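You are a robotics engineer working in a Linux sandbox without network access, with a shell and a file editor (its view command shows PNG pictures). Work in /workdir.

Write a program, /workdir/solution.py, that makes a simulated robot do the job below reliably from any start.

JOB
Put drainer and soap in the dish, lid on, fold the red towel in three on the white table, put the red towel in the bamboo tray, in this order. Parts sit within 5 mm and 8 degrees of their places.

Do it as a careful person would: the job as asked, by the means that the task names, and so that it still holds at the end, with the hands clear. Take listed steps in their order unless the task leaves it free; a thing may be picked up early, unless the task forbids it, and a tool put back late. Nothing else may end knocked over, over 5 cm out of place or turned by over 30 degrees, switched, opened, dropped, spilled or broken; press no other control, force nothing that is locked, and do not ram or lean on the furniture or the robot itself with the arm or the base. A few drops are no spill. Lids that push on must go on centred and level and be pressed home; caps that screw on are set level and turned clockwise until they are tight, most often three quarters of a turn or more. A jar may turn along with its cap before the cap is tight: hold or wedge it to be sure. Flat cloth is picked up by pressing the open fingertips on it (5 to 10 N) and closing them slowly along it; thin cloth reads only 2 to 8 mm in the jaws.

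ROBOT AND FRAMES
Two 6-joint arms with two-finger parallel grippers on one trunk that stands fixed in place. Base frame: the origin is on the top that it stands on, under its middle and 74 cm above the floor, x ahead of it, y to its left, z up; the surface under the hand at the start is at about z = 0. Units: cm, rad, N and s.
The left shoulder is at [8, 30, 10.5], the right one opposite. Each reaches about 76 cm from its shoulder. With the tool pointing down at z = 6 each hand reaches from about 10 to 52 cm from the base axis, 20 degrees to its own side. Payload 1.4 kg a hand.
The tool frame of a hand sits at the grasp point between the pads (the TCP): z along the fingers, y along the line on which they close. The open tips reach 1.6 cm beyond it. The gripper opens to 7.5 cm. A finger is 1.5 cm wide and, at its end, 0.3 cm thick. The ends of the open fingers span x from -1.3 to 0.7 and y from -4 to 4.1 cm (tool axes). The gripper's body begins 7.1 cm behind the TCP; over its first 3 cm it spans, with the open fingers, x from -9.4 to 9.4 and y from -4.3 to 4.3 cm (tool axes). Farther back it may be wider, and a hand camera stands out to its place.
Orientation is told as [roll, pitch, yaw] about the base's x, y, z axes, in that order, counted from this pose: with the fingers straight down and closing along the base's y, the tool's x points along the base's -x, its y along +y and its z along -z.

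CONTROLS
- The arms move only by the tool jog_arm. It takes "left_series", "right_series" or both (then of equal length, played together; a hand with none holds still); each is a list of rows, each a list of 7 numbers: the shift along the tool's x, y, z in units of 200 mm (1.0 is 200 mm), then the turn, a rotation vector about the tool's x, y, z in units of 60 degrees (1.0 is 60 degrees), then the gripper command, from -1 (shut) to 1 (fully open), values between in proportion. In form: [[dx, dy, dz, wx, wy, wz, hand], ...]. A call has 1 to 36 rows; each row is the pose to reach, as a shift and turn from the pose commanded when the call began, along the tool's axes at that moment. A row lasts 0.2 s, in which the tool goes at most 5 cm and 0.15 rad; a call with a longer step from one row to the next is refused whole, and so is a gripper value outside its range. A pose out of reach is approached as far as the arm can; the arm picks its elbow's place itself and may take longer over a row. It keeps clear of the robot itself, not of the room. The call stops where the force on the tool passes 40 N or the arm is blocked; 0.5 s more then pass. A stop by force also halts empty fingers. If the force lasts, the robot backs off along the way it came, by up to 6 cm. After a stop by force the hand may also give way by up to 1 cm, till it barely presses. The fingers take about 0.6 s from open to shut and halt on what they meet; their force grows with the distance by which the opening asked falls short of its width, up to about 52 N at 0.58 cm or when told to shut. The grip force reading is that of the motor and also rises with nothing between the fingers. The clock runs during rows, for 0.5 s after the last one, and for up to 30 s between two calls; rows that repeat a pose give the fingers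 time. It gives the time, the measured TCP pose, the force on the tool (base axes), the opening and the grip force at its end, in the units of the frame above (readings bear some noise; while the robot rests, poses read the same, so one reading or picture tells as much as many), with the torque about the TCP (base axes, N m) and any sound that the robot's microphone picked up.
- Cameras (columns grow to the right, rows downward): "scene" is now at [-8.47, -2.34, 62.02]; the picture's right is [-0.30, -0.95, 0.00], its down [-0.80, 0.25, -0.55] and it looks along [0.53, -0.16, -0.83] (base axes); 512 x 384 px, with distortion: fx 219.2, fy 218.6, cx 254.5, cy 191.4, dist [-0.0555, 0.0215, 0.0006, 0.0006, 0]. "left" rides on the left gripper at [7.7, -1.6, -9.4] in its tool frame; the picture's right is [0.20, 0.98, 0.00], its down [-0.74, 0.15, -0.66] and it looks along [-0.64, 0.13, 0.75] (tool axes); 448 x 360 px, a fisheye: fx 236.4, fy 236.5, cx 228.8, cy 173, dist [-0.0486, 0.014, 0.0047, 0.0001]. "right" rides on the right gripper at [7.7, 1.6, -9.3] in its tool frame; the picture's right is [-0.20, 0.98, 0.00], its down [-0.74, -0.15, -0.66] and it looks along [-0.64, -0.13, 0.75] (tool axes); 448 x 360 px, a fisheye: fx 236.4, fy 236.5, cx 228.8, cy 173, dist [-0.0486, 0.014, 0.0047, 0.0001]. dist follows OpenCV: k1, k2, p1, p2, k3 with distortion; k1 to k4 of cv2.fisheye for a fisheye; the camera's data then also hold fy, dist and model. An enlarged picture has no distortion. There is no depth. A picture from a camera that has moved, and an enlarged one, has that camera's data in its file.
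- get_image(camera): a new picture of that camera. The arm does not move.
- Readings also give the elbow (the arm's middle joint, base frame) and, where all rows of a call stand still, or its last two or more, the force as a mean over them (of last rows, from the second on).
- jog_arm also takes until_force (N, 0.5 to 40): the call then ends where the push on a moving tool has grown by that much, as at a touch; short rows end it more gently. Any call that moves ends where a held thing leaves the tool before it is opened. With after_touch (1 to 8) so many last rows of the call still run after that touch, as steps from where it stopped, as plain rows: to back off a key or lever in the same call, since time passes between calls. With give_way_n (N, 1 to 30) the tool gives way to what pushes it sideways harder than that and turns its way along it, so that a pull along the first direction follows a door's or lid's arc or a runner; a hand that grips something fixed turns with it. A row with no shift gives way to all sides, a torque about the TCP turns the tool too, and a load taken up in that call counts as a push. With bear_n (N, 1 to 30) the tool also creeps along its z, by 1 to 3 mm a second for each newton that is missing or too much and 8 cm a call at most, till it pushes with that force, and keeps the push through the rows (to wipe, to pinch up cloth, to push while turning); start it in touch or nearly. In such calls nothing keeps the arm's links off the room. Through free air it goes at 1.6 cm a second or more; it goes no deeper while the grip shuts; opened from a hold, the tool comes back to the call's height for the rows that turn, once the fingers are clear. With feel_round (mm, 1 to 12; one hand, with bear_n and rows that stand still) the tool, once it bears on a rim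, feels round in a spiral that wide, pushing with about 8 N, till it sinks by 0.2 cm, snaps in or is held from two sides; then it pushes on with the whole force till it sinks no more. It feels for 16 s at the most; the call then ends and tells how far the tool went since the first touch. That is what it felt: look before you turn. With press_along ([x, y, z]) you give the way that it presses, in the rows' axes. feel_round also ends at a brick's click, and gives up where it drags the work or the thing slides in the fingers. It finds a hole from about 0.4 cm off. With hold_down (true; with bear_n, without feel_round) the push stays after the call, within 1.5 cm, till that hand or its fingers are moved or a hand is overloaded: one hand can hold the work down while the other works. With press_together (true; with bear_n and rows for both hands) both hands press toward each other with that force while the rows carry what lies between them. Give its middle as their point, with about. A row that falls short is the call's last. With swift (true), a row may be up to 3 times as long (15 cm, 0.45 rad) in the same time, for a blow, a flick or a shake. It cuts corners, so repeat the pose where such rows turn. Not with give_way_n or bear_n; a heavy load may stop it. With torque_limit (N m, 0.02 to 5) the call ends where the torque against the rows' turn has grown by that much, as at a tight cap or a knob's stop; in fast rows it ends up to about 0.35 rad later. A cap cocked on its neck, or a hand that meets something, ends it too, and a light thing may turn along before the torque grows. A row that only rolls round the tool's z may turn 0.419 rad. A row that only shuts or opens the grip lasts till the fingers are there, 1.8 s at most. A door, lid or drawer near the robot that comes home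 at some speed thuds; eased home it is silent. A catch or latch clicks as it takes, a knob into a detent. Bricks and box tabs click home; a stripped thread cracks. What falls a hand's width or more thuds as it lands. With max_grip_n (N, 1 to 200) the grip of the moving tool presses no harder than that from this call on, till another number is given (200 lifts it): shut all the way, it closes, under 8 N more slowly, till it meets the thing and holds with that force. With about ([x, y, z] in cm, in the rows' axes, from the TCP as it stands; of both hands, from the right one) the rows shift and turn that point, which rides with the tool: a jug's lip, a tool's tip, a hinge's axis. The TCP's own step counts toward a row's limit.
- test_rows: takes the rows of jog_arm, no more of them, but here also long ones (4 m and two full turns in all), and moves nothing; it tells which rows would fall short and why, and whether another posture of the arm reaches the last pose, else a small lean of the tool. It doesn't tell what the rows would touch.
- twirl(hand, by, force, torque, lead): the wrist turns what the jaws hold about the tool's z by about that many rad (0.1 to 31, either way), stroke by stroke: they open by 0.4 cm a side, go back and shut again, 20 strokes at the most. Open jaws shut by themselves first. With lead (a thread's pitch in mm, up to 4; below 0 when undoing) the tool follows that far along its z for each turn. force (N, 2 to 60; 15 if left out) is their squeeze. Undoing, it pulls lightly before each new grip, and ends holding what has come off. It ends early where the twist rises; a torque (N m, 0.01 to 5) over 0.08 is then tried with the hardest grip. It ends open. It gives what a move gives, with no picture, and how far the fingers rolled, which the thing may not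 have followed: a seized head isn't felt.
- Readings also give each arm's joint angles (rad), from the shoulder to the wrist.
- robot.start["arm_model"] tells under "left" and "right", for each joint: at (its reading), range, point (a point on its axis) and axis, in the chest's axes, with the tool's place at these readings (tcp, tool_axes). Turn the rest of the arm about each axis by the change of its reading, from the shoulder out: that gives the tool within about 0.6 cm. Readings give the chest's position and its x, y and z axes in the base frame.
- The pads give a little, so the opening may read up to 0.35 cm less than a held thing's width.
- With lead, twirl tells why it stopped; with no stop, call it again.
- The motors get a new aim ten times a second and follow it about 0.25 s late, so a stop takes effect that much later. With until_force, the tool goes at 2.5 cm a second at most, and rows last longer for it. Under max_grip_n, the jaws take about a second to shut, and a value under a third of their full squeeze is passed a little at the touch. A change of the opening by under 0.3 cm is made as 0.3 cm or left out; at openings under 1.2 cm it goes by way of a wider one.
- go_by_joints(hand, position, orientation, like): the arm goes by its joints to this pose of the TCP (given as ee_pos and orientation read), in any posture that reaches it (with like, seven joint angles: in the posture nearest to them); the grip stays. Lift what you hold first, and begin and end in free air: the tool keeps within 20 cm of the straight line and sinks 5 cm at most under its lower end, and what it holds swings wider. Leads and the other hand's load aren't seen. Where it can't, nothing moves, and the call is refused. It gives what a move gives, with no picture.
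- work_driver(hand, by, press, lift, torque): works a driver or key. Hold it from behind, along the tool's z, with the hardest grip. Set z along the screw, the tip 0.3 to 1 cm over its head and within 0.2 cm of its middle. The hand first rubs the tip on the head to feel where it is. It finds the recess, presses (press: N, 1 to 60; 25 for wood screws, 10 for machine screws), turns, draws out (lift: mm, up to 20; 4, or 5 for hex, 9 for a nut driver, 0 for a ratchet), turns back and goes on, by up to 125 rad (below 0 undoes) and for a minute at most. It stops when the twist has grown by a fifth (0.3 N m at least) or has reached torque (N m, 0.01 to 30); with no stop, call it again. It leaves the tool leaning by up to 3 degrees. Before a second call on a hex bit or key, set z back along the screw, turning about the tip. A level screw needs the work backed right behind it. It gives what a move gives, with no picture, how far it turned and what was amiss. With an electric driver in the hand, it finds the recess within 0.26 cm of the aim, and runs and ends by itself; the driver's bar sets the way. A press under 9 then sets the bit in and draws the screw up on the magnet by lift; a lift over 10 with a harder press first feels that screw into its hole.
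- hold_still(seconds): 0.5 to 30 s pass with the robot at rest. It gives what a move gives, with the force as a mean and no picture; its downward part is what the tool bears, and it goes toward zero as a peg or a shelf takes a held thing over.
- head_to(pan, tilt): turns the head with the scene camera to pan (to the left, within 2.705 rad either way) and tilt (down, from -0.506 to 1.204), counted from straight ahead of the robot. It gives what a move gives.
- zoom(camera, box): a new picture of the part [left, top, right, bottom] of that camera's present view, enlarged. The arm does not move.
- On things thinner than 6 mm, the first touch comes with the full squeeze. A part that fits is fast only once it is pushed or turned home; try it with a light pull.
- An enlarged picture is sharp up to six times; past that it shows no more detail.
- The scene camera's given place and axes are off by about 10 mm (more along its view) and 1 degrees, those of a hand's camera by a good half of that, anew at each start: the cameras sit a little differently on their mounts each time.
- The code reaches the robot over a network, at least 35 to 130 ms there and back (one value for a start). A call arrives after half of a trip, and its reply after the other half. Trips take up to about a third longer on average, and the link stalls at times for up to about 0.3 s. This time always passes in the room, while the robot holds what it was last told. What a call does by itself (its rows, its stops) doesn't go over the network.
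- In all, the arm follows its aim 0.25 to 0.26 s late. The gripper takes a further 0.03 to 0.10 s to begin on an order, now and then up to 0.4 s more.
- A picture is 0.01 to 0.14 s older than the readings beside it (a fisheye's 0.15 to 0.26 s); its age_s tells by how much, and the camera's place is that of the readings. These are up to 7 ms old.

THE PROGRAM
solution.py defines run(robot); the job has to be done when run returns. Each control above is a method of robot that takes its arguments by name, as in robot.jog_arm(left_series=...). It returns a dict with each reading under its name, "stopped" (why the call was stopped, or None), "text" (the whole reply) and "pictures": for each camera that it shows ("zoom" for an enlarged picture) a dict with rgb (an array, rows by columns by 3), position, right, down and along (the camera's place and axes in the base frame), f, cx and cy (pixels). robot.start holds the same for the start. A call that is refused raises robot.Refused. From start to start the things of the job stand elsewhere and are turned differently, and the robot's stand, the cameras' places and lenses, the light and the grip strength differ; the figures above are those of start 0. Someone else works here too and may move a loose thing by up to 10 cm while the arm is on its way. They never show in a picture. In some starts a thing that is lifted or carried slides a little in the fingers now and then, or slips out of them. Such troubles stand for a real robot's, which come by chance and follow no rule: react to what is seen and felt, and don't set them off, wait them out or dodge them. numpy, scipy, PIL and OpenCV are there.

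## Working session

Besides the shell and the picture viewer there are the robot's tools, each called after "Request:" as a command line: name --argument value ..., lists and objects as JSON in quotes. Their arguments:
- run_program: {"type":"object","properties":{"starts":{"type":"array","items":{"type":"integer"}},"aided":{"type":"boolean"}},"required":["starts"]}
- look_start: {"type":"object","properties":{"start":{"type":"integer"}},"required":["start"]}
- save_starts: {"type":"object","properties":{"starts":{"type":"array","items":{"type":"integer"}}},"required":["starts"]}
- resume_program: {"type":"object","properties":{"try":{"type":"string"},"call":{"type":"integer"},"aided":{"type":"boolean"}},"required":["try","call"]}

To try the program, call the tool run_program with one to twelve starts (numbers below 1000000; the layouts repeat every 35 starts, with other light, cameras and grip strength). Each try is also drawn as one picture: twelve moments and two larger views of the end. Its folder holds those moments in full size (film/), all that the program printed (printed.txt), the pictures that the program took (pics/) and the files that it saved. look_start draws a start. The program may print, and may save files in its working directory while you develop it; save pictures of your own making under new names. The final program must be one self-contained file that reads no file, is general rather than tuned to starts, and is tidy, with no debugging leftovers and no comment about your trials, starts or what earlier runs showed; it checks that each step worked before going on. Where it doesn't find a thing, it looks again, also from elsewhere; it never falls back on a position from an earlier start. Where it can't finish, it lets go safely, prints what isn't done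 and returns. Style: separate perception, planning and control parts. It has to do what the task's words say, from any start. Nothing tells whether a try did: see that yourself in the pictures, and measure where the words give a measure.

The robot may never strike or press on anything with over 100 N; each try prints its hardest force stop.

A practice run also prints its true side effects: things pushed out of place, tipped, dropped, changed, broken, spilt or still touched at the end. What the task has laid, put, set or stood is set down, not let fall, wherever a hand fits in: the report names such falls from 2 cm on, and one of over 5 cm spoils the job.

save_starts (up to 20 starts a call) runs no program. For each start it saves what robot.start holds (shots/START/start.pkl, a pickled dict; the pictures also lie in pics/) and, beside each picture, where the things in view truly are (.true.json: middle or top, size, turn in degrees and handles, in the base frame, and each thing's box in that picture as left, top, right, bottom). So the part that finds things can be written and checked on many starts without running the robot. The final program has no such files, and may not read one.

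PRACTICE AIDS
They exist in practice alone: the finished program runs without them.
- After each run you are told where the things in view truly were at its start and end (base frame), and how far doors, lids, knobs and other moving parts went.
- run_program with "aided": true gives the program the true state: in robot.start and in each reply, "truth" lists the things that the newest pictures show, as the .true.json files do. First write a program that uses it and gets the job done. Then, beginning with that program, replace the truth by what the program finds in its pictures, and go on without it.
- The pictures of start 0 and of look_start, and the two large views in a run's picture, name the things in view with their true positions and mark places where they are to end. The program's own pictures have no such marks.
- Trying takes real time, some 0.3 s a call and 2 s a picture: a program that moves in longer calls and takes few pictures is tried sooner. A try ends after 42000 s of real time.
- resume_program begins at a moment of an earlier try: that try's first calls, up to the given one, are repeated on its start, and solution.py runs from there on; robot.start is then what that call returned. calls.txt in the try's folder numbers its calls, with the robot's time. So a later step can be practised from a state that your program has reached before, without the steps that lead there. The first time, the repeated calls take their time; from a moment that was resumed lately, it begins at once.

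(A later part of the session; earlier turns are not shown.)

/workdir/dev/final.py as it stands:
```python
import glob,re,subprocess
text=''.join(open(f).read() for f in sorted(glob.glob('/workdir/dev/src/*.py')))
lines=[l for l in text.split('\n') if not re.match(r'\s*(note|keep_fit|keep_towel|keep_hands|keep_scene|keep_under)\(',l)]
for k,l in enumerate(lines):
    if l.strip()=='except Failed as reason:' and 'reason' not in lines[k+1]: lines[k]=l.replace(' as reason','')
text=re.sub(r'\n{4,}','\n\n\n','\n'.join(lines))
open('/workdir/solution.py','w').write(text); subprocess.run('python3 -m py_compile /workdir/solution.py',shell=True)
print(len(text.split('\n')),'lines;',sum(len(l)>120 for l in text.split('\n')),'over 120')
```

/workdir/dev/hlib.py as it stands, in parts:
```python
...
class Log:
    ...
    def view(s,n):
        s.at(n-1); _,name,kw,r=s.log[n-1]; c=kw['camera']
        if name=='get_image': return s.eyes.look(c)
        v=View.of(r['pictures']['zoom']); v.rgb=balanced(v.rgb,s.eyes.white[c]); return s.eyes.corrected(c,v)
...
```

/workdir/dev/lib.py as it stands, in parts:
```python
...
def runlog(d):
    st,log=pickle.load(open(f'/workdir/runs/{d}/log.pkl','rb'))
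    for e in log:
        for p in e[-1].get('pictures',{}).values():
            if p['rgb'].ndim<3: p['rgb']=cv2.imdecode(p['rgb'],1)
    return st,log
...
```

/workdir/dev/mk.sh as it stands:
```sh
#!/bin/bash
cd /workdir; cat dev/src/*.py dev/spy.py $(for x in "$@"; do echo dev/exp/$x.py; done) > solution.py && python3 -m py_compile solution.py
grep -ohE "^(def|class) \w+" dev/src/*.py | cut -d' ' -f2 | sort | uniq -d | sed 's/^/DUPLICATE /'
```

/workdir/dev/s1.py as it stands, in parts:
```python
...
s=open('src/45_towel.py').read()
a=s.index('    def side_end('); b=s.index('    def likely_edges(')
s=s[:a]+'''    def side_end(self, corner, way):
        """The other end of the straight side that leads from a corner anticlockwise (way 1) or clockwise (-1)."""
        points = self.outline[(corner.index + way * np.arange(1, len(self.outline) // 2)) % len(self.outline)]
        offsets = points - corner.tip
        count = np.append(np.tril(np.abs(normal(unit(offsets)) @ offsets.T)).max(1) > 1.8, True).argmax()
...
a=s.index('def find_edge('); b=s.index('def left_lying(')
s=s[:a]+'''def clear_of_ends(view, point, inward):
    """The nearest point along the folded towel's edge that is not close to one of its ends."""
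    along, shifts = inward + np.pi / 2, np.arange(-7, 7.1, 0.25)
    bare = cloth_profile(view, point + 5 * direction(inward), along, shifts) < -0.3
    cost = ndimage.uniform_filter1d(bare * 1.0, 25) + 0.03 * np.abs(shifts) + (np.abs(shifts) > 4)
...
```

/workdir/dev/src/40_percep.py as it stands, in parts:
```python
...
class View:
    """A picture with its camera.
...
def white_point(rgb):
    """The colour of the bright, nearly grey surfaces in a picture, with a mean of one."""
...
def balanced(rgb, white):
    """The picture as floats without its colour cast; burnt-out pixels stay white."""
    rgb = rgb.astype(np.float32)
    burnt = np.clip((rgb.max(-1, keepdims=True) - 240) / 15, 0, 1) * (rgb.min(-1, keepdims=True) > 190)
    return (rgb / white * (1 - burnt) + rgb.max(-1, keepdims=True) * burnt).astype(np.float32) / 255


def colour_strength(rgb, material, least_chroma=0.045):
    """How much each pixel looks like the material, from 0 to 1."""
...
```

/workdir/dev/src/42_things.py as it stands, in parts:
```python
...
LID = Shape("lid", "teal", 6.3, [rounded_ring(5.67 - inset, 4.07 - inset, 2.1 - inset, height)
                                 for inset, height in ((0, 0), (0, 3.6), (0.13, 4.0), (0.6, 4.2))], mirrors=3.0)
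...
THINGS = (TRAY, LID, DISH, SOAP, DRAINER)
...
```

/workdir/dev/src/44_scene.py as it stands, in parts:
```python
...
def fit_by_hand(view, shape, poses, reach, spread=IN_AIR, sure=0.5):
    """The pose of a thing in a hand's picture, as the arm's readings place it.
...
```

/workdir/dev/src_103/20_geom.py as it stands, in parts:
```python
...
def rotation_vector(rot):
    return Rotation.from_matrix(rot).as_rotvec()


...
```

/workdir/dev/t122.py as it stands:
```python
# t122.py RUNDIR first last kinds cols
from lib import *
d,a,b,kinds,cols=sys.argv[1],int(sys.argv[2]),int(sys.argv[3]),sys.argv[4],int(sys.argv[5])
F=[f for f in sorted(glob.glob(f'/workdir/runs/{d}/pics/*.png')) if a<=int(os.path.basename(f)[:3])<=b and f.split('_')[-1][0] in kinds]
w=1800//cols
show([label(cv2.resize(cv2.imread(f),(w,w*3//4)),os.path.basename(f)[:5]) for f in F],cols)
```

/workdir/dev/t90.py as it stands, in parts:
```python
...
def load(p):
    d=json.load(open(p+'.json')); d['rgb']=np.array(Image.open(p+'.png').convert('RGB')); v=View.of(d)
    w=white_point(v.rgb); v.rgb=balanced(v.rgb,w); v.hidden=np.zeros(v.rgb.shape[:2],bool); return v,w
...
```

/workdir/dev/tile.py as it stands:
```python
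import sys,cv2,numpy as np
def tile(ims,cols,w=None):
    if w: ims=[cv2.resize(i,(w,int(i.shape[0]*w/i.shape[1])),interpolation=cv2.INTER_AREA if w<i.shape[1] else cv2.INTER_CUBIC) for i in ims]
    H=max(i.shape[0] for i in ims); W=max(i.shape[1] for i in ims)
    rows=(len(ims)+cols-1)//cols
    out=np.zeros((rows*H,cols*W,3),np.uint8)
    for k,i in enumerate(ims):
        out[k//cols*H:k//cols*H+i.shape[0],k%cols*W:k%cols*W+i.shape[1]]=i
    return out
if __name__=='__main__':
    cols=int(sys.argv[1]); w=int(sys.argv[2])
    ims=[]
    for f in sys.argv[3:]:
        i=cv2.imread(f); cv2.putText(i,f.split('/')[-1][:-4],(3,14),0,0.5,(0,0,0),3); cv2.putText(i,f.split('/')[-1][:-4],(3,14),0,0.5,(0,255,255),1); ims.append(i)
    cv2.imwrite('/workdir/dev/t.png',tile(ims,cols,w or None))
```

Request:
run_program --starts '[1468,1363,1503,1538,1573,1608]' --aided true

```text
start 1468: the program ran to its end; ended at 186 s after 204 calls; force stops 0; side effects: none; picture: runs/107_start1468/film.png
truly, at the start (base frame, cm): teal soap dish middle [55.4, -7.5, 0.7], turned -146.0 degrees; slatted soap drainer middle [49.3, 6.4, 0.7], turned -156.0 degrees; purple soap bar middle [34.1, -0.1, 1.0], turned 1.0 degrees; teal china lid middle [21.4, -14.1, 3.2], turned 85.0 degrees; red towel middle [32.0, 22.3, 2.0], its own corners [[42.1, 32.2, 0.3], [27.3, 27.1, 0.3], [22.2, 22.8, 3.0], [41.5, 12.7, 0.3]], 26% lying open; white table top [27.1, 20.7, 0.0], turned 101.0 degrees; bamboo tray inside top [21.7, 58.9, 0.6], turned 95.0 degrees; succulent middle [11.2, -44.6, 5.3], turned 101.0 degrees; bamboo tray middle [21.7, 58.9, 1.4], turned 95.0 degrees
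truly, at the end (base frame, cm): teal soap dish middle [55.3, -7.4, 0.7], turned -146.0 degrees; slatted soap drainer middle [55.4, -7.3, 1.3], turned -146.0 degrees; purple soap bar middle [55.5, -7.2, 2.9], turned 34.0 degrees; teal china lid middle [55.4, -7.2, 3.7], turned 34.0 degrees; red towel middle [32.0, 22.3, 2.0], its own corners [[42.1, 32.2, 0.3], [27.3, 27.1, 0.3], [22.2, 22.8, 3.0], [41.5, 12.7, 0.3]], 26% lying open; white table top [27.1, 20.7, 0.0], turned 101.0 degrees; bamboo tray inside top [21.7, 58.9, 0.6], turned 95.0 degrees

start 1363: the program ran to its end; ended at 229 s after 227 calls; force stops 0; side effects: none; picture: runs/107_start1363/film.png
truly, at the start (base frame, cm): teal soap dish middle [55.4, -7.5, 0.7], turned -146.0 degrees; slatted soap drainer middle [49.3, 6.4, 0.7], turned -156.0 degrees; purple soap bar middle [34.1, -0.1, 1.0], turned 1.0 degrees; teal china lid middle [21.4, -14.1, 3.2], turned 85.0 degrees; red towel middle [32.0, 22.3, 2.0], its own corners [[42.1, 32.2, 0.3], [27.3, 27.1, 0.3], [22.2, 22.8, 3.0], [41.5, 12.7, 0.3]], 26% lying open; white table top [27.1, 20.7, 0.0], turned 101.0 degrees; bamboo tray inside top [21.7, 58.9, 0.6], turned 95.0 degrees; succulent middle [11.2, -44.6, 5.3], turned 101.0 degrees; bamboo tray middle [21.7, 58.9, 1.4], turned 95.0 degrees
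truly, at the end (base frame, cm): teal soap dish middle [55.4, -7.4, 0.7], turned -145.0 degrees; slatted soap drainer middle [55.4, -7.4, 1.3], turned -145.0 degrees; purple soap bar middle [55.6, -7.1, 2.9], turned 35.0 degrees; teal china lid middle [55.5, -7.3, 3.7], turned 35.0 degrees; red towel middle [32.0, 22.3, 2.0], its own corners [[42.1, 32.2, 0.3], [27.3, 27.1, 0.3], [22.2, 22.8, 3.0], [41.5, 12.7, 0.3]], 26% lying open; white table top [27.1, 20.7, 0.0], turned 101.0 degrees; bamboo tray inside top [21.7, 58.9, 0.6], turned 95.0 degrees

start 1503: the program ran to its end; ended at 171 s after 191 calls; force stops 0; side effects: none; picture: runs/107_start1503/film.png
truly, at the start (base frame, cm): teal soap dish middle [55.4, -7.5, 0.7], turned -146.0 degrees; slatted soap drainer middle [49.3, 6.4, 0.7], turned -156.0 degrees; purple soap bar middle [34.1, -0.1, 1.0], turned 1.0 degrees; teal china lid middle [21.4, -14.1, 3.2], turned 85.0 degrees; red towel middle [32.0, 22.3, 2.0], its own corners [[42.1, 32.2, 0.3], [27.3, 27.1, 0.3], [22.2, 22.8, 3.0], [41.5, 12.7, 0.3]], 26% lying open; white table top [27.1, 20.7, 0.0], turned 101.0 degrees; bamboo tray inside top [21.7, 58.9, 0.6], turned 95.0 degrees; succulent middle [11.2, -44.6, 5.3], turned 101.0 degrees; bamboo tray middle [21.7, 58.9, 1.4], turned 95.0 degrees
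truly, at the end (base frame, cm): teal soap dish middle [55.5, -7.3, 0.7], turned -145.0 degrees; slatted soap drainer middle [55.3, -7.4, 1.3], turned -145.0 degrees; purple soap bar middle [55.8, -7.2, 2.9], turned 37.0 degrees; teal china lid middle [55.4, -7.1, 3.7], turned 35.0 degrees; red towel middle [32.0, 22.3, 2.0], its own corners [[42.1, 32.2, 0.3], [27.3, 27.1, 0.3], [22.2, 22.8, 3.0], [41.5, 12.7, 0.3]], 26% lying open; white table top [27.1, 20.7, 0.0], turned 101.0 degrees; bamboo tray inside top [21.7, 58.9, 0.6], turned 95.0 degrees

start 1538: the program ran to its end; ended at 171 s after 164 calls; force stops 0; side effects: none; picture: runs/107_start1538/film.png
truly, at the start (base frame, cm): teal soap dish middle [55.4, -7.5, 0.7], turned -146.0 degrees; slatted soap drainer middle [49.3, 6.4, 0.7], turned -156.0 degrees; purple soap bar middle [34.1, -0.1, 1.0], turned 1.0 degrees; teal china lid middle [21.4, -14.1, 3.2], turned 85.0 degrees; red towel middle [32.0, 22.3, 2.0], its own corners [[42.1, 32.2, 0.3], [27.3, 27.1, 0.3], [22.2, 22.8, 3.0], [41.5, 12.7, 0.3]], 26% lying open; white table top [27.1, 20.7, 0.0], turned 101.0 degrees; bamboo tray inside top [21.7, 58.9, 0.6], turned 95.0 degrees; succulent middle [11.2, -44.6, 5.3], turned 101.0 degrees; bamboo tray middle [21.7, 58.9, 1.4], turned 95.0 degrees
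truly, at the end (base frame, cm): teal soap dish middle [55.3, -7.6, 0.7], turned -146.0 degrees; slatted soap drainer middle [55.2, -7.7, 1.3], turned -145.0 degrees; purple soap bar middle [55.4, -7.4, 2.9], turned 34.0 degrees; teal china lid middle [55.4, -7.4, 3.7], turned 33.0 degrees; red towel middle [32.0, 22.3, 2.0], its own corners [[42.1, 32.2, 0.3], [27.3, 27.1, 0.3], [22.2, 22.8, 3.0], [41.5, 12.7, 0.3]], 26% lying open; white table top [27.1, 20.7, 0.0], turned 101.0 degrees; bamboo tray inside top [21.7, 58.9, 0.6], turned 95.0 degrees

start 1573: the program ran to its end; ended at 167 s after 189 calls; force stops 0; side effects: none; picture: runs/107_start1573/film.png
truly, at the start (base frame, cm): teal soap dish middle [55.4, -7.5, 0.7], turned -146.0 degrees; slatted soap drainer middle [49.3, 6.4, 0.7], turned -156.0 degrees; purple soap bar middle [34.1, -0.1, 1.0], turned 1.0 degrees; teal china lid middle [21.4, -14.1, 3.2], turned 85.0 degrees; red towel middle [32.0, 22.3, 2.0], its own corners [[42.1, 32.2, 0.3], [27.3, 27.1, 0.3], [22.2, 22.8, 3.0], [41.5, 12.7, 0.3]], 26% lying open; white table top [27.1, 20.7, 0.0], turned 101.0 degrees; bamboo tray inside top [21.7, 58.9, 0.6], turned 95.0 degrees; succulent middle [11.2, -44.6, 5.3], turned 101.0 degrees; bamboo tray middle [21.7, 58.9, 1.4], turned 95.0 degrees
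truly, at the end (base frame, cm): teal soap dish middle [55.4, -7.5, 0.7], turned -145.0 degrees; slatted soap drainer middle [55.4, -7.4, 1.3], turned -145.0 degrees; purple soap bar middle [55.6, -7.3, 2.9], turned 34.0 degrees; teal china lid middle [55.5, -7.2, 3.7], turned 35.0 degrees; red towel middle [32.0, 22.3, 2.0], its own corners [[42.1, 32.2, 0.3], [27.3, 27.1, 0.3], [22.2, 22.8, 3.0], [41.5, 12.7, 0.3]], 26% lying open; white table top [27.1, 20.7, 0.0], turned 101.0 degrees; bamboo tray inside top [21.7, 58.9, 0.6], turned 95.0 degrees

start 1608: the program ran to its end; ended at 148 s after 160 calls; force stops 0; side effects: none; picture: runs/107_start1608/film.png
truly, at the start (base frame, cm): teal soap dish middle [55.4, -7.5, 0.7], turned -146.0 degrees; slatted soap drainer middle [49.3, 6.4, 0.7], turned -156.0 degrees; purple soap bar middle [34.1, -0.1, 1.0], turned 1.0 degrees; teal china lid middle [21.4, -14.1, 3.2], turned 85.0 degrees; red towel middle [32.0, 22.3, 2.0], its own corners [[42.1, 32.2, 0.3], [27.3, 27.1, 0.3], [22.2, 22.8, 3.0], [41.5, 12.7, 0.3]], 26% lying open; white table top [27.1, 20.7, 0.0], turned 101.0 degrees; bamboo tray inside top [21.7, 58.9, 0.6], turned 95.0 degrees; succulent middle [11.2, -44.6, 5.3], turned 101.0 degrees; bamboo tray middle [21.7, 58.9, 1.4], turned 95.0 degrees
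truly, at the end (base frame, cm): teal soap dish middle [55.3, -7.5, 0.7], turned -144.0 degrees; slatted soap drainer middle [55.4, -7.6, 1.3], turned -145.0 degrees; purple soap bar middle [55.4, -7.3, 2.9], turned 36.0 degrees; teal china lid middle [55.4, -7.3, 3.7], turned 36.0 degrees; red towel middle [32.0, 22.3, 2.0], its own corners [[42.1, 32.2, 0.3], [27.3, 27.1, 0.3], [22.2, 22.8, 3.0], [41.5, 12.7, 0.3]], 26% lying open; white table top [27.1, 20.7, 0.0], turned 101.0 degrees; bamboo tray inside top [21.7, 58.9, 0.6], turned 95.0 degrees
```

```bash
cd /workdir/runs; for d in 107_*; do echo $d; grep "failed\|FAILED\|CRASH\|HOME\|SITS lid\|nudge \|!\|Failed\|DONE" $d/out.txt | cut -c1-120; done
```

```text
107_start1363
116 108s/268 SITS lid [0.13,0.53,0.49] 1.10 true [-0.11,-0.16,0.55,0.00,0]
122 111s/277 HOME 0.52 1.46
172 167s/405 SITS lid [0.29,0.11,0.93] 4.12 true [-0.48,-0.16,0.95,0.00,4]
221 225s/534 SITS lid [-0.1,0.26,0.17] 1.70 true [-0.14,-0.02,0.55,0.00,0]
227 229s/543 HOME 0.25 1.42
227 229s/543 DONE [[0.00,0.00,0.65,0.00,0],[-0.34,-0.13,1.95,0.00,0],[-0.14,-0.02,0.55,0.00,0]]
107_start1468
95 80s/211 ! jog_arm stopped in row 7 (right hand): the held thing left the tool; the commanded pose is now the measured
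95 80s/211 failed carrying the lid was cut short
127 110s/279 SITS lid [0.31,0.27,0.41] 1.11 true [-0.11,-0.17,0.55,0.00,0]
133 113s/287 HOME 0.37 1.03
166 153s/376 failed the lid has slipped
198 182s/441 SITS lid [-0.09,-0.03,0.15] 0.66 true [-0.19,-0.11,0.55,0.00,0]
204 185s/449 HOME 0.28 0.99
204 185s/449 DONE [[-0.14,-0.03,0.65,0.00,0],[-0.28,-0.05,1.95,0.00,0],[-0.19,-0.11,0.55,0.00,0]]
107_start1503
49 39s/101 failed the soap is not where it should be
126 104s/269 SITS lid [0.14,0.63,0.38] 1.27 true [-0.17,-0.25,0.55,0.00,0]
132 107s/278 HOME 0.35 1.38
185 167s/412 SITS lid [0.09,0.21,0.32] 0.99 true [-0.03,-0.22,0.55,0.00,0]
191 170s/421 HOME 0.28 1.65
191 170s/421 DONE [[0.22,-0.03,0.65,0.00,0],[-0.30,0.09,1.95,2.00,0],[-0.03,-0.22,0.55,0.00,0]]
107_start1538
107 107s/261 SITS lid [0.21,0.04,0.42] 0.64 true [-0.14,-0.02,0.55,0.00,0]
113 110s/270 HOME 0.20 0.35
158 167s/401 SITS lid [0.27,-0.07,0.2] 1.26 true [-0.19,-0.11,0.55,-1.00,0]
164 170s/411 HOME 0.15 0.24
164 170s/411 DONE [[0.14,0.03,0.65,1.00,0],[-0.19,-0.11,1.95,0.00,0],[-0.19,-0.11,0.55,-1.00,0]]
107_start1573
49 38s/98 failed the soap is not where it should be
124 102s/260 SITS lid [0.5,0.05,0.65] 3.68 true [-0.78,-0.07,0.95,1.00,4]
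130 105s/268 HOME 0.73 3.03
183 163s/403 SITS lid [0.02,0.38,0.37] 0.13 true [-0.25,-0.19,0.55,0.00,0]
189 166s/413 HOME 0.45 1.54
189 166s/413 DONE [[-0.06,-0.08,0.65,0.00,0],[-0.28,-0.05,1.95,-1.00,0],[-0.25,-0.19,0.55,0.00,0]]
107_start1608
103 89s/240 SITS lid [0.05,0.16,0.41] 1.50 true [-0.11,-0.16,0.55,0.00,0]
109 92s/247 HOME 0.45 1.67
154 144s/370 SITS lid [0.12,0.19,0.38] 1.51 true [-0.20,-0.10,0.55,0.00,0]
160 147s/378 HOME 0.47 1.81
160 147s/378 DONE [[-0.02,0.14,0.65,-1.00,0],[-0.20,-0.10,1.95,0.00,0],[-0.20,-0.10,0.55,0.00,0]]
```

```bash
cd /workdir/dev && bash mk.sh p6 && cp -r src src_107
```

```text
(no output)
```

Request:
resume_program --try "103_start665" --call 39 --aided true

```text
start 665: the program ran to its end; ended at 231 s after 203 calls; force stops 0; side effects: none; picture: runs/108_start665/film.png
truly, at the start (base frame, cm): teal soap dish middle [36.2, -34.8, 0.7], turned 57.0 degrees; slatted soap drainer middle [46.4, -19.6, 0.7], turned 160.0 degrees; purple soap bar middle [35.4, -11.2, 1.0], turned -110.0 degrees; teal china lid middle [18.6, -16.9, 3.2], turned -149.0 degrees; red towel middle [43.0, 4.0, 1.8], its own corners [[56.0, 10.4, 0.3], [40.1, 10.7, 0.3], [22.4, 2.6, 0.5], [48.8, -9.4, 0.3]], 33% lying open; white table top [31.8, 7.7, 0.0], turned 76.0 degrees; bamboo tray inside top [47.2, 46.7, 0.6], turned 97.0 degrees; bamboo tray middle [47.2, 46.7, 1.4], turned 97.0 degrees
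truly, at the end (base frame, cm): teal soap dish middle [36.2, -34.9, 0.7], turned 57.0 degrees; teal china lid middle [36.1, -34.8, 3.7], turned -123.0 degrees; red towel middle [43.0, 4.0, 1.8], its own corners [[56.0, 10.4, 0.3], [40.1, 10.7, 0.3], [22.4, 2.6, 0.5], [48.8, -9.4, 0.3]], 33% lying open; white table top [31.8, 7.7, 0.0], turned 76.0 degrees; bamboo tray inside top [47.2, 46.7, 0.6], turned 97.0 degrees
```

```bash
cd /workdir/runs && grep "failed\|FAILED\|CRASH\|plan\|SITS\|nudge\|found drainer\|!\|Failed\|DONE" 108*/out.txt | cut -c1-130 | head -30; cd ../dev; python3 final.py && python3 unused.py | cut -c1-200; cp ../solution.py final_109.py
```

```text
12 37s/17 found drainer 0.92 [42.92,-33.58,0.5]
12 37s/18 nudge drainer right 0.00 [6.13,-5.14,0.0]
17 53s/36 nudged [8.85,-6.31,-1.35] [-11.20,4.00,-2.20]
27 58s/49 found drainer 0.91 [44.87,-35.1,0.42]
30 58s/54 found drainer 0.91 [44.87,-35.1,0.42]
30 58s/55 nudge drainer right 0.00 [1.39,-7.88,0.0]
35 73s/76 nudged [2.76,-9.76,-0.94] [-9.20,3.30,-1.00]
45 78s/89 found drainer 0.92 [45.71,-41.93,-0.0]
47 78s/92 found drainer 1.01 [45.72,-41.95,-0.0]
47 78s/92 plan drainer right 0.00 5.20 True
74 104s/145 SITS drainer [0.09,-0.23,0.51] 2.44 true [-0.03,-0.14,0.65,1.00,0]
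82 107s/156 found drainer 1.04 [36.37,-34.88,0.6]
84 107s/158 found drainer 1.04 [36.36,-34.88,0.6]
84 107s/158 plan soap right 0.00 4.00 True
108 132s/205 SITS soap [0.1,0.11,1.96] 0.55 true [0.17,0.11,1.95,1.00,0]
116 136s/215 found drainer 0.94 [36.44,-34.94,0.6]
116 136s/215 plan lid right 0.00 2.00 True
143 165s/271 SITS lid [-0.04,-0.07,1.13] 1.46 true [0.05,-0.08,1.35,-3.00,0]
147 168s/285 plan lid right 0.00 2.00 False
168 197s/335 found drainer 0.96 [36.44,-34.94,0.6]
168 197s/336 plan lid right 0.00 2.00 True
197 227s/399 SITS lid [-0.2,0.36,0.34] 0.69 true [0.03,0.14,0.55,0.00,0]
203 230s/406 DONE [[0.03,-0.22,0.65,0.00,0],[0.17,0.11,1.95,1.00,0],[0.03,0.14,0.55,0.00,0]]
2952 lines; 0 over 120
UNDEFINED follow 370 ROW_SHIFT
UNDEFINED follow 370 ROW_TURN
[]
[(1548, 'def footprint(shape, pose, margin=0.3):'), (1584, 'feet = footprint(shape, (places, rots))'), (1658, 'return Obstacles(scene, without=(shape,)).gap(*footprint(shape, (at_height(position, -20.
```

```bash
cd /workdir/dev && awk '$1>=116' ../runs/108*/out.txt | grep "relative" | cut -c1-110; cat > t139.py <<'E'
from lib import *
import lib
SH={s.name:s for s in THINGS}; new_map=lib.material_map
def old_map(view,shape): return colour_strength(view.rgb,shape.material) if shape is LID else new_map(view,shape)
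A=[]; lib.note=lambda *a: A.append(a[2])
for d in sys.argv[1:]:
    st,log=runlog(d)
    for f in pickle.load(open(f'/workdir/runs/{d}/fits.pkl','rb')):
        if f['shape']!='lid': continue
        rgb=next(iter(log[f['call']-1][-1]['pictures'].values()))['rgb']; v=View(rgb=balanced(rgb,white_point(rgb)),hidden=np.unpackbits(f['hidden']).reshape(rgb.shape[:2]).astype(bool),**f['view'])
        poses={SH[k]:p for k,p in f['poses'].items()}; out=[]
        for m in (old_map,new_map): lib.material_map=m; out.append(fit_by_hand(v,LID,poses,f['reach'],f['spread']))
        print(f['call'],'%.2f %.2f'%tuple(A[-2:]),out[1][0]-out[0][0],np.degrees(rotation_vector(out[1][1]@out[0][1].T)))
E
python3 t139.py 108_start665
```

```text
129 153s/239 relative [-0.11,-0.57,6.85] -2.37 true [-0.23,-0.39,6.85,-2.00,4]
131 154s/242 relative [0.34,-0.39,3.55] 0.09 true [0.25,-0.20,3.55,0.00,5]
133 156s/246 relative [0.23,-0.18,2.26] -0.30 true [0.14,-0.03,2.35,1.00,5]
135 157s/250 relative [0.22,-0.17,2.91] -0.28 true [0.14,-0.03,2.95,1.00,5]
137 158s/254 relative [0.1,-0.14,2.22] -0.18 true [0.00,0.00,2.25,0.00,5]
139 160s/257 relative [-0.02,-0.05,1.14] -2.17 true [-0.14,0.03,1.35,-3.00,3]
181 212s/365 relative [0.09,-0.39,6.97] -3.63 true [-0.20,-0.25,7.05,-3.00,4]
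183 215s/369 relative [0.15,-0.24,2.5] -0.59 true [-0.03,-0.14,2.65,0.00,4]
185 216s/373 relative [0.06,-0.02,3.12] -0.00 true [-0.19,0.11,3.35,0.00,5]
187 217s/376 relative [0.17,-0.21,2.24] 0.04 true [-0.08,-0.05,2.45,0.00,5]
189 219s/380 relative [0.14,-0.12,2.93] -0.30 true [-0.14,0.03,3.05,0.00,5]
191 220s/383 relative [0.12,-0.16,1.95] -0.25 true [-0.17,-0.11,2.15,0.00,5]
193 221s/386 relative [0.03,-0.1,0.88] -0.44 true [-0.22,-0.03,1.15,0.00,5]
121 1.00 1.00 [-0.  0.  0.] [ 0.07  0.06 -0.02]
123 0.98 0.98 [-0.01  0.01  0.01] [ 0.08  0.11 -0.05]
127 1.00 1.00 [-0.    0.01  0.01] [0.13 0.06 0.  ]
129 1.00 1.00 [-0.01  0.01  0.02] [0.03 0.09 0.  ]
131 1.00 1.00 [-0.01  0.01  0.01] [ 0.08  0.1  -0.  ]
133 1.00 1.00 [-0.02  0.01  0.02] [0.02 0.12 0.01]
135 1.00 1.00 [-0.01  0.01  0.01] [0.04 0.07 0.02]
137 1.00 1.00 [-0.01  0.01  0.01] [0.05 0.09 0.  ]
139 1.00 1.00 [-0.01  0.01  0.02] [ 0.06  0.17 -0.04]
143 1.00 0.98 [-0.02  0.01  0.04] [ 0.02  0.33 -0.06]
149 1.00 1.00 [-0.    0.02  0.02] [ 0.17 -0.    0.03]
151 1.00 1.00 [-0.01  0.01  0.02] [0.08 0.13 0.  ]
156 1.00 1.00 [-0.01  0.02  0.02] [ 0.1   0.11 -0.04]
173 0.95 0.95 [0. 0. 0.] [ 0.03 -0.01  0.02]
175 0.96 0.96 [0. 0. 0.] [0.1  0.01 0.02]
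179 1.00 1.00 [-0.  0.  0.] [ 0.02  0.02 -0.  ]
181 1.00 1.00 [-0.01  0.01  0.02] [ 0.08  0.03 -0.  ]
183 1.00 1.00 [-0.01  0.01  0.02] [ 0.05  0.09 -0.03]
185 1.00 1.00 [-0.01  0.01  0.02] [ 0.09  0.09 -0.01]
187 1.00 1.00 [-0.01  0.01  0.02] [0.1  0.   0.04]
189 1.00 1.00 [-0.01  0.01  0.02] [0.12 0.02 0.04]
191 1.00 1.00 [-0.01  0.01  0.02] [0.1  0.06 0.02]
193 1.00 1.00 [-0.01  0.01  0.02] [0.13 0.04 0.07]
197 1.00 1.00 [-0.01  0.02  0.03] [0.13 0.06 0.06]
```

Request:
run_program --starts '[675,676,677,678,679,680,681,682,683,684,685,686]'

```text
start 675: the program ran to its end; ended at 301 s after 226 calls; force stops 0; side effects: none; picture: runs/109_start675/film.png
truly, at the start (base frame, cm): teal soap dish middle [48.6, -33.4, 0.7], turned -10.0 degrees; slatted soap drainer middle [56.7, -14.0, 0.7], turned 60.0 degrees; purple soap bar middle [52.5, 6.5, 1.0], turned -20.0 degrees; teal china lid middle [25.7, -23.4, 3.2], turned -7.0 degrees; red towel middle [33.5, 8.6, 1.9], its own corners [[41.0, 21.0, 0.5], [27.5, 12.1, 0.3], [16.9, -1.7, 2.8], [44.5, 2.0, 0.3]], 28% lying open; white table top [25.1, 8.1, 0.0], turned 100.0 degrees; bamboo tray inside top [31.0, 43.9, 0.6], turned 109.0 degrees; bamboo tray middle [31.0, 43.9, 1.4], turned 109.0 degrees; succulent middle [8.0, -56.8, 5.3], turned 100.0 degrees
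truly, at the end (base frame, cm): teal soap dish middle [48.6, -33.4, 0.7], turned -10.0 degrees; teal china lid middle [48.7, -33.5, 3.7], turned -10.0 degrees; red towel middle [31.4, 44.2, 1.8], its own corners [[19.2, 33.7, 1.5], [47.1, 43.1, 0.9], [40.8, 59.0, 0.9], [14.3, 47.6, 0.9]], 35% lying open; white table top [25.1, 8.1, 0.0], turned 100.0 degrees; bamboo tray inside top [31.1, 43.7, 0.6], turned 109.0 degrees; bamboo tray middle [31.1, 43.7, 1.4], turned 109.0 degrees
The job is done.

start 676: the program ran to its end; ended at 351 s after 281 calls; force stops 0; side effects: none; picture: runs/109_start676/film.png
truly, at the start (base frame, cm): teal soap dish middle [34.6, -25.5, 0.7], turned 72.0 degrees; slatted soap drainer middle [49.2, -49.5, 0.7], turned -12.0 degrees; purple soap bar middle [45.3, -29.5, 1.0], turned -122.0 degrees; teal china lid middle [28.7, -46.7, 3.2], turned 32.0 degrees; red towel middle [35.5, -2.6, 2.0], its own corners [[44.3, 8.5, 0.7], [30.2, 1.8, 0.3], [24.2, -3.8, 3.5], [45.8, -10.3, 0.3]], 28% lying open; white table top [29.1, -3.2, 0.0], turned 84.0 degrees; bamboo tray inside top [37.8, 25.1, 0.6], turned 81.0 degrees; bamboo tray middle [37.8, 25.1, 1.4], turned 81.0 degrees; succulent middle [-5.5, -60.7, 5.3], turned 84.0 degrees
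truly, at the end (base frame, cm): teal soap dish middle [34.6, -25.5, 0.7], turned 72.0 degrees; teal china lid middle [34.7, -25.7, 3.7], turned 72.0 degrees; red towel middle [37.4, 22.3, 1.5], its own corners [[52.8, 27.7, 2.4], [23.4, 30.2, 2.9], [23.4, 14.6, 1.7], [52.1, 14.7, 0.9]], 34% lying open; white table top [29.1, -3.2, 0.0], turned 84.0 degrees; bamboo tray inside top [37.3, 24.4, 0.6], turned 83.0 degrees; bamboo tray middle [37.3, 24.4, 1.4], turned 83.0 degrees
The job is done.

start 677: the program ran to its end; ended at 312 s after 240 calls; force stops 0; side effects: none; picture: runs/109_start677/film.png
truly, at the start (base frame, cm): teal soap dish middle [31.3, -19.4, 0.7], turned 164.0 degrees; slatted soap drainer middle [41.5, -44.3, 0.7], turned -56.0 degrees; purple soap bar middle [49.3, -25.2, 1.0], turned 137.0 degrees; teal china lid middle [27.2, -34.6, 3.2], turned 0.0 degrees; red towel middle [31.6, 5.6, 2.0], its own corners [[43.5, 12.9, 0.3], [28.8, 12.0, 0.4], [11.4, 3.5, 0.8], [36.9, -6.1, 0.3]], 30% lying open; white table top [25.0, 4.0, 0.0], turned 78.0 degrees; bamboo tray inside top [41.5, 42.9, 0.6], turned 66.0 degrees; bamboo tray middle [41.5, 42.9, 1.4], turned 66.0 degrees
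truly, at the end (base frame, cm): teal soap dish middle [31.4, -19.0, 0.7], turned 164.0 degrees; teal china lid middle [31.6, -19.1, 3.7], turned -15.0 degrees; red towel middle [42.3, 42.6, 1.5], its own corners [[59.1, 43.7, 1.5], [32.2, 55.8, 1.2], [25.9, 40.6, 0.9], [52.9, 29.7, 0.9]], 35% lying open; white table top [25.0, 4.0, 0.0], turned 78.0 degrees; bamboo tray inside top [41.5, 43.4, 0.6], turned 65.0 degrees
The job is done.

start 678: the program ran to its end; ended at 482 s after 317 calls; force stops 0; side effects: none; picture: runs/109_start678/film.png
truly, at the start (base frame, cm): teal soap dish middle [40.8, -10.2, 0.7], turned 46.0 degrees; slatted soap drainer middle [23.8, -20.0, 0.7], turned -139.0 degrees; purple soap bar middle [31.1, -2.5, 1.0], turned 8.0 degrees; teal china lid middle [24.4, 5.7, 3.2], turned -136.0 degrees; red towel middle [41.0, 24.7, 2.0], its own corners [[53.4, 22.7, 1.7], [41.3, 29.7, 0.3], [22.2, 31.5, 0.3], [39.2, 12.3, 0.5]], 31% lying open; white table top [33.5, 28.7, 0.0], turned 54.0 degrees; bamboo tray inside top [53.1, 50.0, 0.6], turned 34.0 degrees; bamboo tray middle [53.1, 50.0, 1.4], turned 34.0 degrees
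truly, at the end (base frame, cm): teal soap dish middle [40.8, -10.2, 0.7], turned 46.0 degrees; teal china lid middle [40.9, -10.3, 3.7], turned -134.0 degrees; red towel middle [50.6, 47.2, 1.6], its own corners [[65.5, 38.9, 0.9], [51.3, 64.7, 0.9], [37.0, 55.5, 0.9], [52.3, 30.7, 0.9]], 37% lying open; white table top [33.5, 28.7, 0.0], turned 54.0 degrees; bamboo tray inside top [52.9, 49.0, 0.6], turned 32.0 degrees
The job is done.

start 679: the program ran to its end; ended at 273 s after 216 calls; force stops 0; side effects: none; picture: runs/109_start679/film.png
truly, at the start (base frame, cm): teal soap dish middle [30.6, -2.9, 0.7], turned -41.0 degrees; slatted soap drainer middle [23.9, -24.2, 0.7], turned -176.0 degrees; purple soap bar middle [37.5, -14.3, 1.0], turned 139.0 degrees; teal china lid middle [10.6, 6.8, 3.2], turned -64.0 degrees; red towel middle [49.3, 19.3, 2.0], its own corners [[61.2, 23.9, 0.3], [48.6, 26.5, 0.3], [40.8, 25.8, 2.6], [51.7, 6.0, 0.3]], 27% lying open; white table top [41.8, 23.9, 0.0], turned 36.0 degrees; bamboo tray middle [66.5, 40.6, 1.4], turned 29.0 degrees
truly, at the end (base frame, cm): teal soap dish middle [30.3, -3.1, 0.7], turned -37.0 degrees; teal china lid middle [30.3, -3.3, 3.7], turned -37.0 degrees; red towel middle [66.9, 37.2, 1.6], its own corners [[79.6, 27.6, 2.8], [66.0, 53.8, 2.7], [52.9, 46.8, 0.9], [66.3, 21.1, 0.9]], 34% lying open; white table top [41.8, 23.9, 0.0], turned 36.0 degrees; bamboo tray inside top [67.6, 39.6, 0.6], turned 28.0 degrees
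The job is done.

start 680: the program ran to its end; ended at 637 s after 407 calls; force stops 1, the hardest at 41 N; side effects: welcome towel is still touched; picture: runs/109_start680/film.png
truly, at the start (base frame, cm): teal soap dish middle [33.1, -3.9, 0.7], turned 49.0 degrees; slatted soap drainer middle [33.8, -18.1, 0.7], turned -114.0 degrees; purple soap bar middle [19.1, 7.4, 1.0], turned 137.0 degrees; teal china lid middle [17.1, -12.9, 3.2], turned -118.0 degrees; red towel middle [41.1, 22.0, 2.0], its own corners [[55.2, 18.4, 0.8], [43.4, 28.8, 0.3], [26.9, 34.8, 4.1], [38.3, 9.1, 0.3]], 29% lying open; white table top [36.2, 25.1, 0.0], turned 46.0 degrees; bamboo tray middle [62.5, 46.9, 1.4], turned 65.0 degrees
truly, at the end (base frame, cm): teal soap dish middle [33.5, -4.3, 0.7], turned 47.0 degrees; teal china lid middle [33.7, -4.2, 3.7], turned -133.0 degrees; red towel middle [-0.2, 1.7, 2.9], its own corners [[-12.1, 14.1, 0.3], [-0.7, 8.4, 4.6], [2.3, -17.3, 1.0], [-3.7, -16.7, 0.3]], 25% lying open; white table top [36.2, 25.1, 0.0], turned 46.0 degrees; bamboo tray inside top [62.5, 46.9, 0.6], turned 65.0 degrees
Not done: the towel: the towel does not lie folded in the tray.

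start 681: the program ran to its end; ended at 318 s after 241 calls; force stops 0; side effects: none; picture: runs/109_start681/film.png
truly, at the start (base frame, cm): teal soap dish middle [52.3, -30.6, 0.7], turned -28.0 degrees; slatted soap drainer middle [53.8, -47.9, 0.7], turned 170.0 degrees; purple soap bar middle [37.4, -28.9, 1.0], turned 54.0 degrees; teal china lid middle [19.3, -42.3, 3.2], turned -130.0 degrees; red towel middle [39.3, -2.5, 1.9], its own corners [[53.2, 2.3, 0.6], [37.6, 4.6, 0.4], [19.8, -0.4, 2.4], [43.8, -15.2, 0.3]], 30% lying open; white table top [30.2, -5.4, 0.0], turned 92.0 degrees; bamboo tray inside top [39.8, 25.7, 0.6], turned 77.0 degrees; bamboo tray middle [39.8, 25.7, 1.4], turned 77.0 degrees; succulent middle [4.3, -67.3, 5.3], turned 92.0 degrees
truly, at the end (base frame, cm): teal soap dish middle [52.3, -30.6, 0.7], turned -28.0 degrees; teal china lid middle [52.5, -30.7, 3.7], turned -28.0 degrees; red towel middle [41.3, 26.1, 1.6], its own corners [[58.0, 30.3, 2.9], [29.1, 36.6, 1.2], [25.5, 19.8, 0.9], [54.2, 15.4, 0.9]], 36% lying open; white table top [30.2, -5.4, 0.0], turned 92.0 degrees; bamboo tray inside top [40.4, 26.0, 0.6], turned 79.0 degrees; bamboo tray middle [40.4, 26.0, 1.4], turned 79.0 degrees
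The job is done.

start 682: the program ran to its end; ended at 271 s after 222 calls; force stops 0; side effects: none; picture: runs/109_start682/film.png
truly, at the start (base frame, cm): teal soap dish middle [44.0, -26.3, 0.7], turned 109.0 degrees; slatted soap drainer middle [39.0, -44.6, 0.7], turned -94.0 degrees; purple soap bar middle [55.0, -30.2, 1.0], turned -86.0 degrees; teal china lid middle [18.9, -24.1, 3.2], turned 73.0 degrees; red towel middle [35.1, 3.8, 1.9], its own corners [[47.3, 11.3, 0.3], [31.4, 10.0, 0.3], [24.4, 6.3, 3.0], [42.2, -7.6, 0.3]], 27% lying open; white table top [31.4, 3.9, 0.0], turned 76.0 degrees; bamboo tray inside top [48.7, 39.8, 0.6], turned 66.0 degrees; bamboo tray middle [48.7, 39.8, 1.4], turned 66.0 degrees
truly, at the end (base frame, cm): teal soap dish middle [43.8, -26.3, 0.7], turned 109.0 degrees; teal china lid middle [43.6, -26.2, 3.7], turned 108.0 degrees; red towel middle [47.6, 39.3, 1.5], its own corners [[64.4, 39.6, 1.7], [37.8, 52.4, 0.9], [31.3, 37.7, 0.9], [57.9, 26.6, 0.9]], 35% lying open; white table top [31.4, 3.9, 0.0], turned 76.0 degrees; bamboo tray inside top [48.1, 39.8, 0.6], turned 66.0 degrees
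The job is done.

start 683: the program ran to its end; ended at 688 s after 378 calls; force stops 0; side effects: none; picture: runs/109_start683/film.png
truly, at the start (base frame, cm): teal soap dish middle [18.1, 5.5, 0.7], turned -46.0 degrees; slatted soap drainer middle [27.9, -25.8, 0.7], turned -3.0 degrees; purple soap bar middle [34.7, -7.1, 1.0], turned 20.0 degrees; teal china lid middle [15.6, -14.8, 3.2], turned 23.0 degrees; red towel middle [42.0, 17.7, 1.9], its own corners [[54.4, 25.1, 0.5], [39.0, 24.3, 0.3], [31.1, 19.7, 2.8], [49.9, 6.6, 0.3]], 29% lying open; white table top [29.5, 22.6, 0.0], turned 56.0 degrees; bamboo tray inside top [54.7, 51.1, 0.6], turned 65.0 degrees; bamboo tray middle [54.7, 51.1, 1.4], turned 65.0 degrees
truly, at the end (base frame, cm): teal soap dish middle [17.9, 5.4, 0.7], turned -45.0 degrees; teal china lid middle [17.9, 5.1, 3.7], turned -45.0 degrees; red towel middle [54.8, 49.0, 1.6], its own corners [[71.8, 49.0, 1.5], [45.8, 63.1, 0.9], [37.8, 46.7, 0.9], [62.2, 34.4, 0.9]], 37% lying open; white table top [29.5, 22.6, 0.0], turned 56.0 degrees; bamboo tray inside top [54.5, 49.8, 0.6], turned 63.0 degrees
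The job is done.

start 684: the program ran to its end; ended at 321 s after 241 calls; force stops 0; side effects: none; picture: runs/109_start684/film.png
truly, at the start (base frame, cm): teal soap dish middle [51.2, -31.8, 0.7], turned -11.0 degrees; slatted soap drainer middle [56.8, -16.9, 0.7], turned -13.0 degrees; purple soap bar middle [47.9, -8.7, 1.0], turned 28.0 degrees; teal china lid middle [23.1, -9.0, 3.2], turned 31.0 degrees; red towel middle [32.6, 6.8, 2.0], its own corners [[42.2, 16.8, 0.3], [27.6, 11.5, 0.3], [21.4, 7.6, 3.1], [41.1, -3.2, 0.3]], 27% lying open; white table top [29.0, 11.7, 0.0], turned 92.0 degrees; bamboo tray inside top [29.4, 52.0, 0.6], turned 85.0 degrees; bamboo tray middle [29.4, 52.0, 1.4], turned 85.0 degrees; succulent middle [3.3, -50.3, 5.3], turned 92.0 degrees
truly, at the end (base frame, cm): teal soap dish middle [51.2, -31.7, 0.7], turned -12.0 degrees; teal china lid middle [51.4, -31.8, 3.7], turned -12.0 degrees; red towel middle [27.9, 50.6, 1.5], its own corners [[44.0, 54.0, 1.6], [15.4, 59.8, 1.2], [13.6, 42.3, 0.9], [42.2, 41.6, 0.9]], 37% lying open; white table top [29.0, 11.7, 0.0], turned 92.0 degrees; bamboo tray inside top [28.5, 51.4, 0.6], turned 83.0 degrees
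The job is done.

start 685: the program ran to its end; ended at 277 s after 230 calls; force stops 0; side effects: none; picture: runs/109_start685/film.png
truly, at the start (base frame, cm): teal soap dish middle [32.2, -30.3, 0.7], turned 65.0 degrees; slatted soap drainer middle [31.1, -15.0, 0.7], turned 143.0 degrees; purple soap bar middle [48.9, -24.0, 1.0], turned -141.0 degrees; teal china lid middle [14.5, -16.6, 3.2], turned 128.0 degrees; red towel middle [40.0, 8.0, 2.0], its own corners [[49.0, 19.9, 1.8], [35.3, 14.0, 0.3], [21.0, 0.7, 0.3], [49.7, -1.9, 0.5]], 33% lying open; white table top [25.4, 9.1, 0.0], turned 78.0 degrees; bamboo tray inside top [45.1, 45.5, 0.6], turned 69.0 degrees; bamboo tray middle [45.1, 45.5, 1.4], turned 69.0 degrees
truly, at the end (base frame, cm): teal soap dish middle [32.6, -30.5, 0.7], turned 65.0 degrees; teal china lid middle [32.8, -30.5, 3.7], turned 65.0 degrees; red towel middle [43.3, 44.6, 1.6], its own corners [[59.9, 48.0, 1.6], [31.7, 55.7, 1.0], [28.4, 39.5, 3.0], [55.7, 33.8, 0.9]], 35% lying open; white table top [25.4, 9.1, 0.0], turned 78.0 degrees; bamboo tray inside top [44.7, 45.8, 0.6], turned 70.0 degrees
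The job is done.

start 686: the program ran to its end; ended at 322 s after 263 calls; force stops 0; side effects: none; picture: runs/109_start686/film.png
truly, at the start (base frame, cm): teal soap dish middle [19.3, -46.3, 0.7], turned 12.0 degrees; slatted soap drainer middle [49.5, -34.2, 0.7], turned 48.0 degrees; purple soap bar middle [45.0, -21.5, 1.0], turned 3.0 degrees; teal china lid middle [25.6, -28.6, 3.2], turned 146.0 degrees; red towel middle [37.4, -4.5, 2.0], its own corners [[43.8, 8.5, 0.8], [31.1, -1.1, 0.3], [27.8, -8.1, 3.0], [49.1, -10.4, 0.3]], 27% lying open; white table top [26.8, -3.4, 0.0], turned 90.0 degrees; bamboo tray inside top [39.8, 30.3, 0.6], turned 105.0 degrees; bamboo tray middle [39.8, 30.3, 1.4], turned 105.0 degrees
truly, at the end (base frame, cm): teal soap dish middle [19.4, -46.5, 0.7], turned 11.0 degrees; teal china lid middle [19.4, -46.5, 3.7], turned -169.0 degrees; red towel middle [40.1, 32.2, 1.6], its own corners [[28.8, 19.4, 0.9], [56.7, 29.6, 0.9], [51.0, 44.7, 0.9], [23.8, 35.1, 1.4]], 36% lying open; white table top [26.8, -3.4, 0.0], turned 90.0 degrees; bamboo tray inside top [39.9, 30.3, 0.6], turned 104.0 degrees
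The job is done.
```

```bash
cd /workdir/dev; python3 t122.py 109_start680 100 500 s 8; ls ../runs/109_start680/pics/*.png | wc -l
```

```text
289
```

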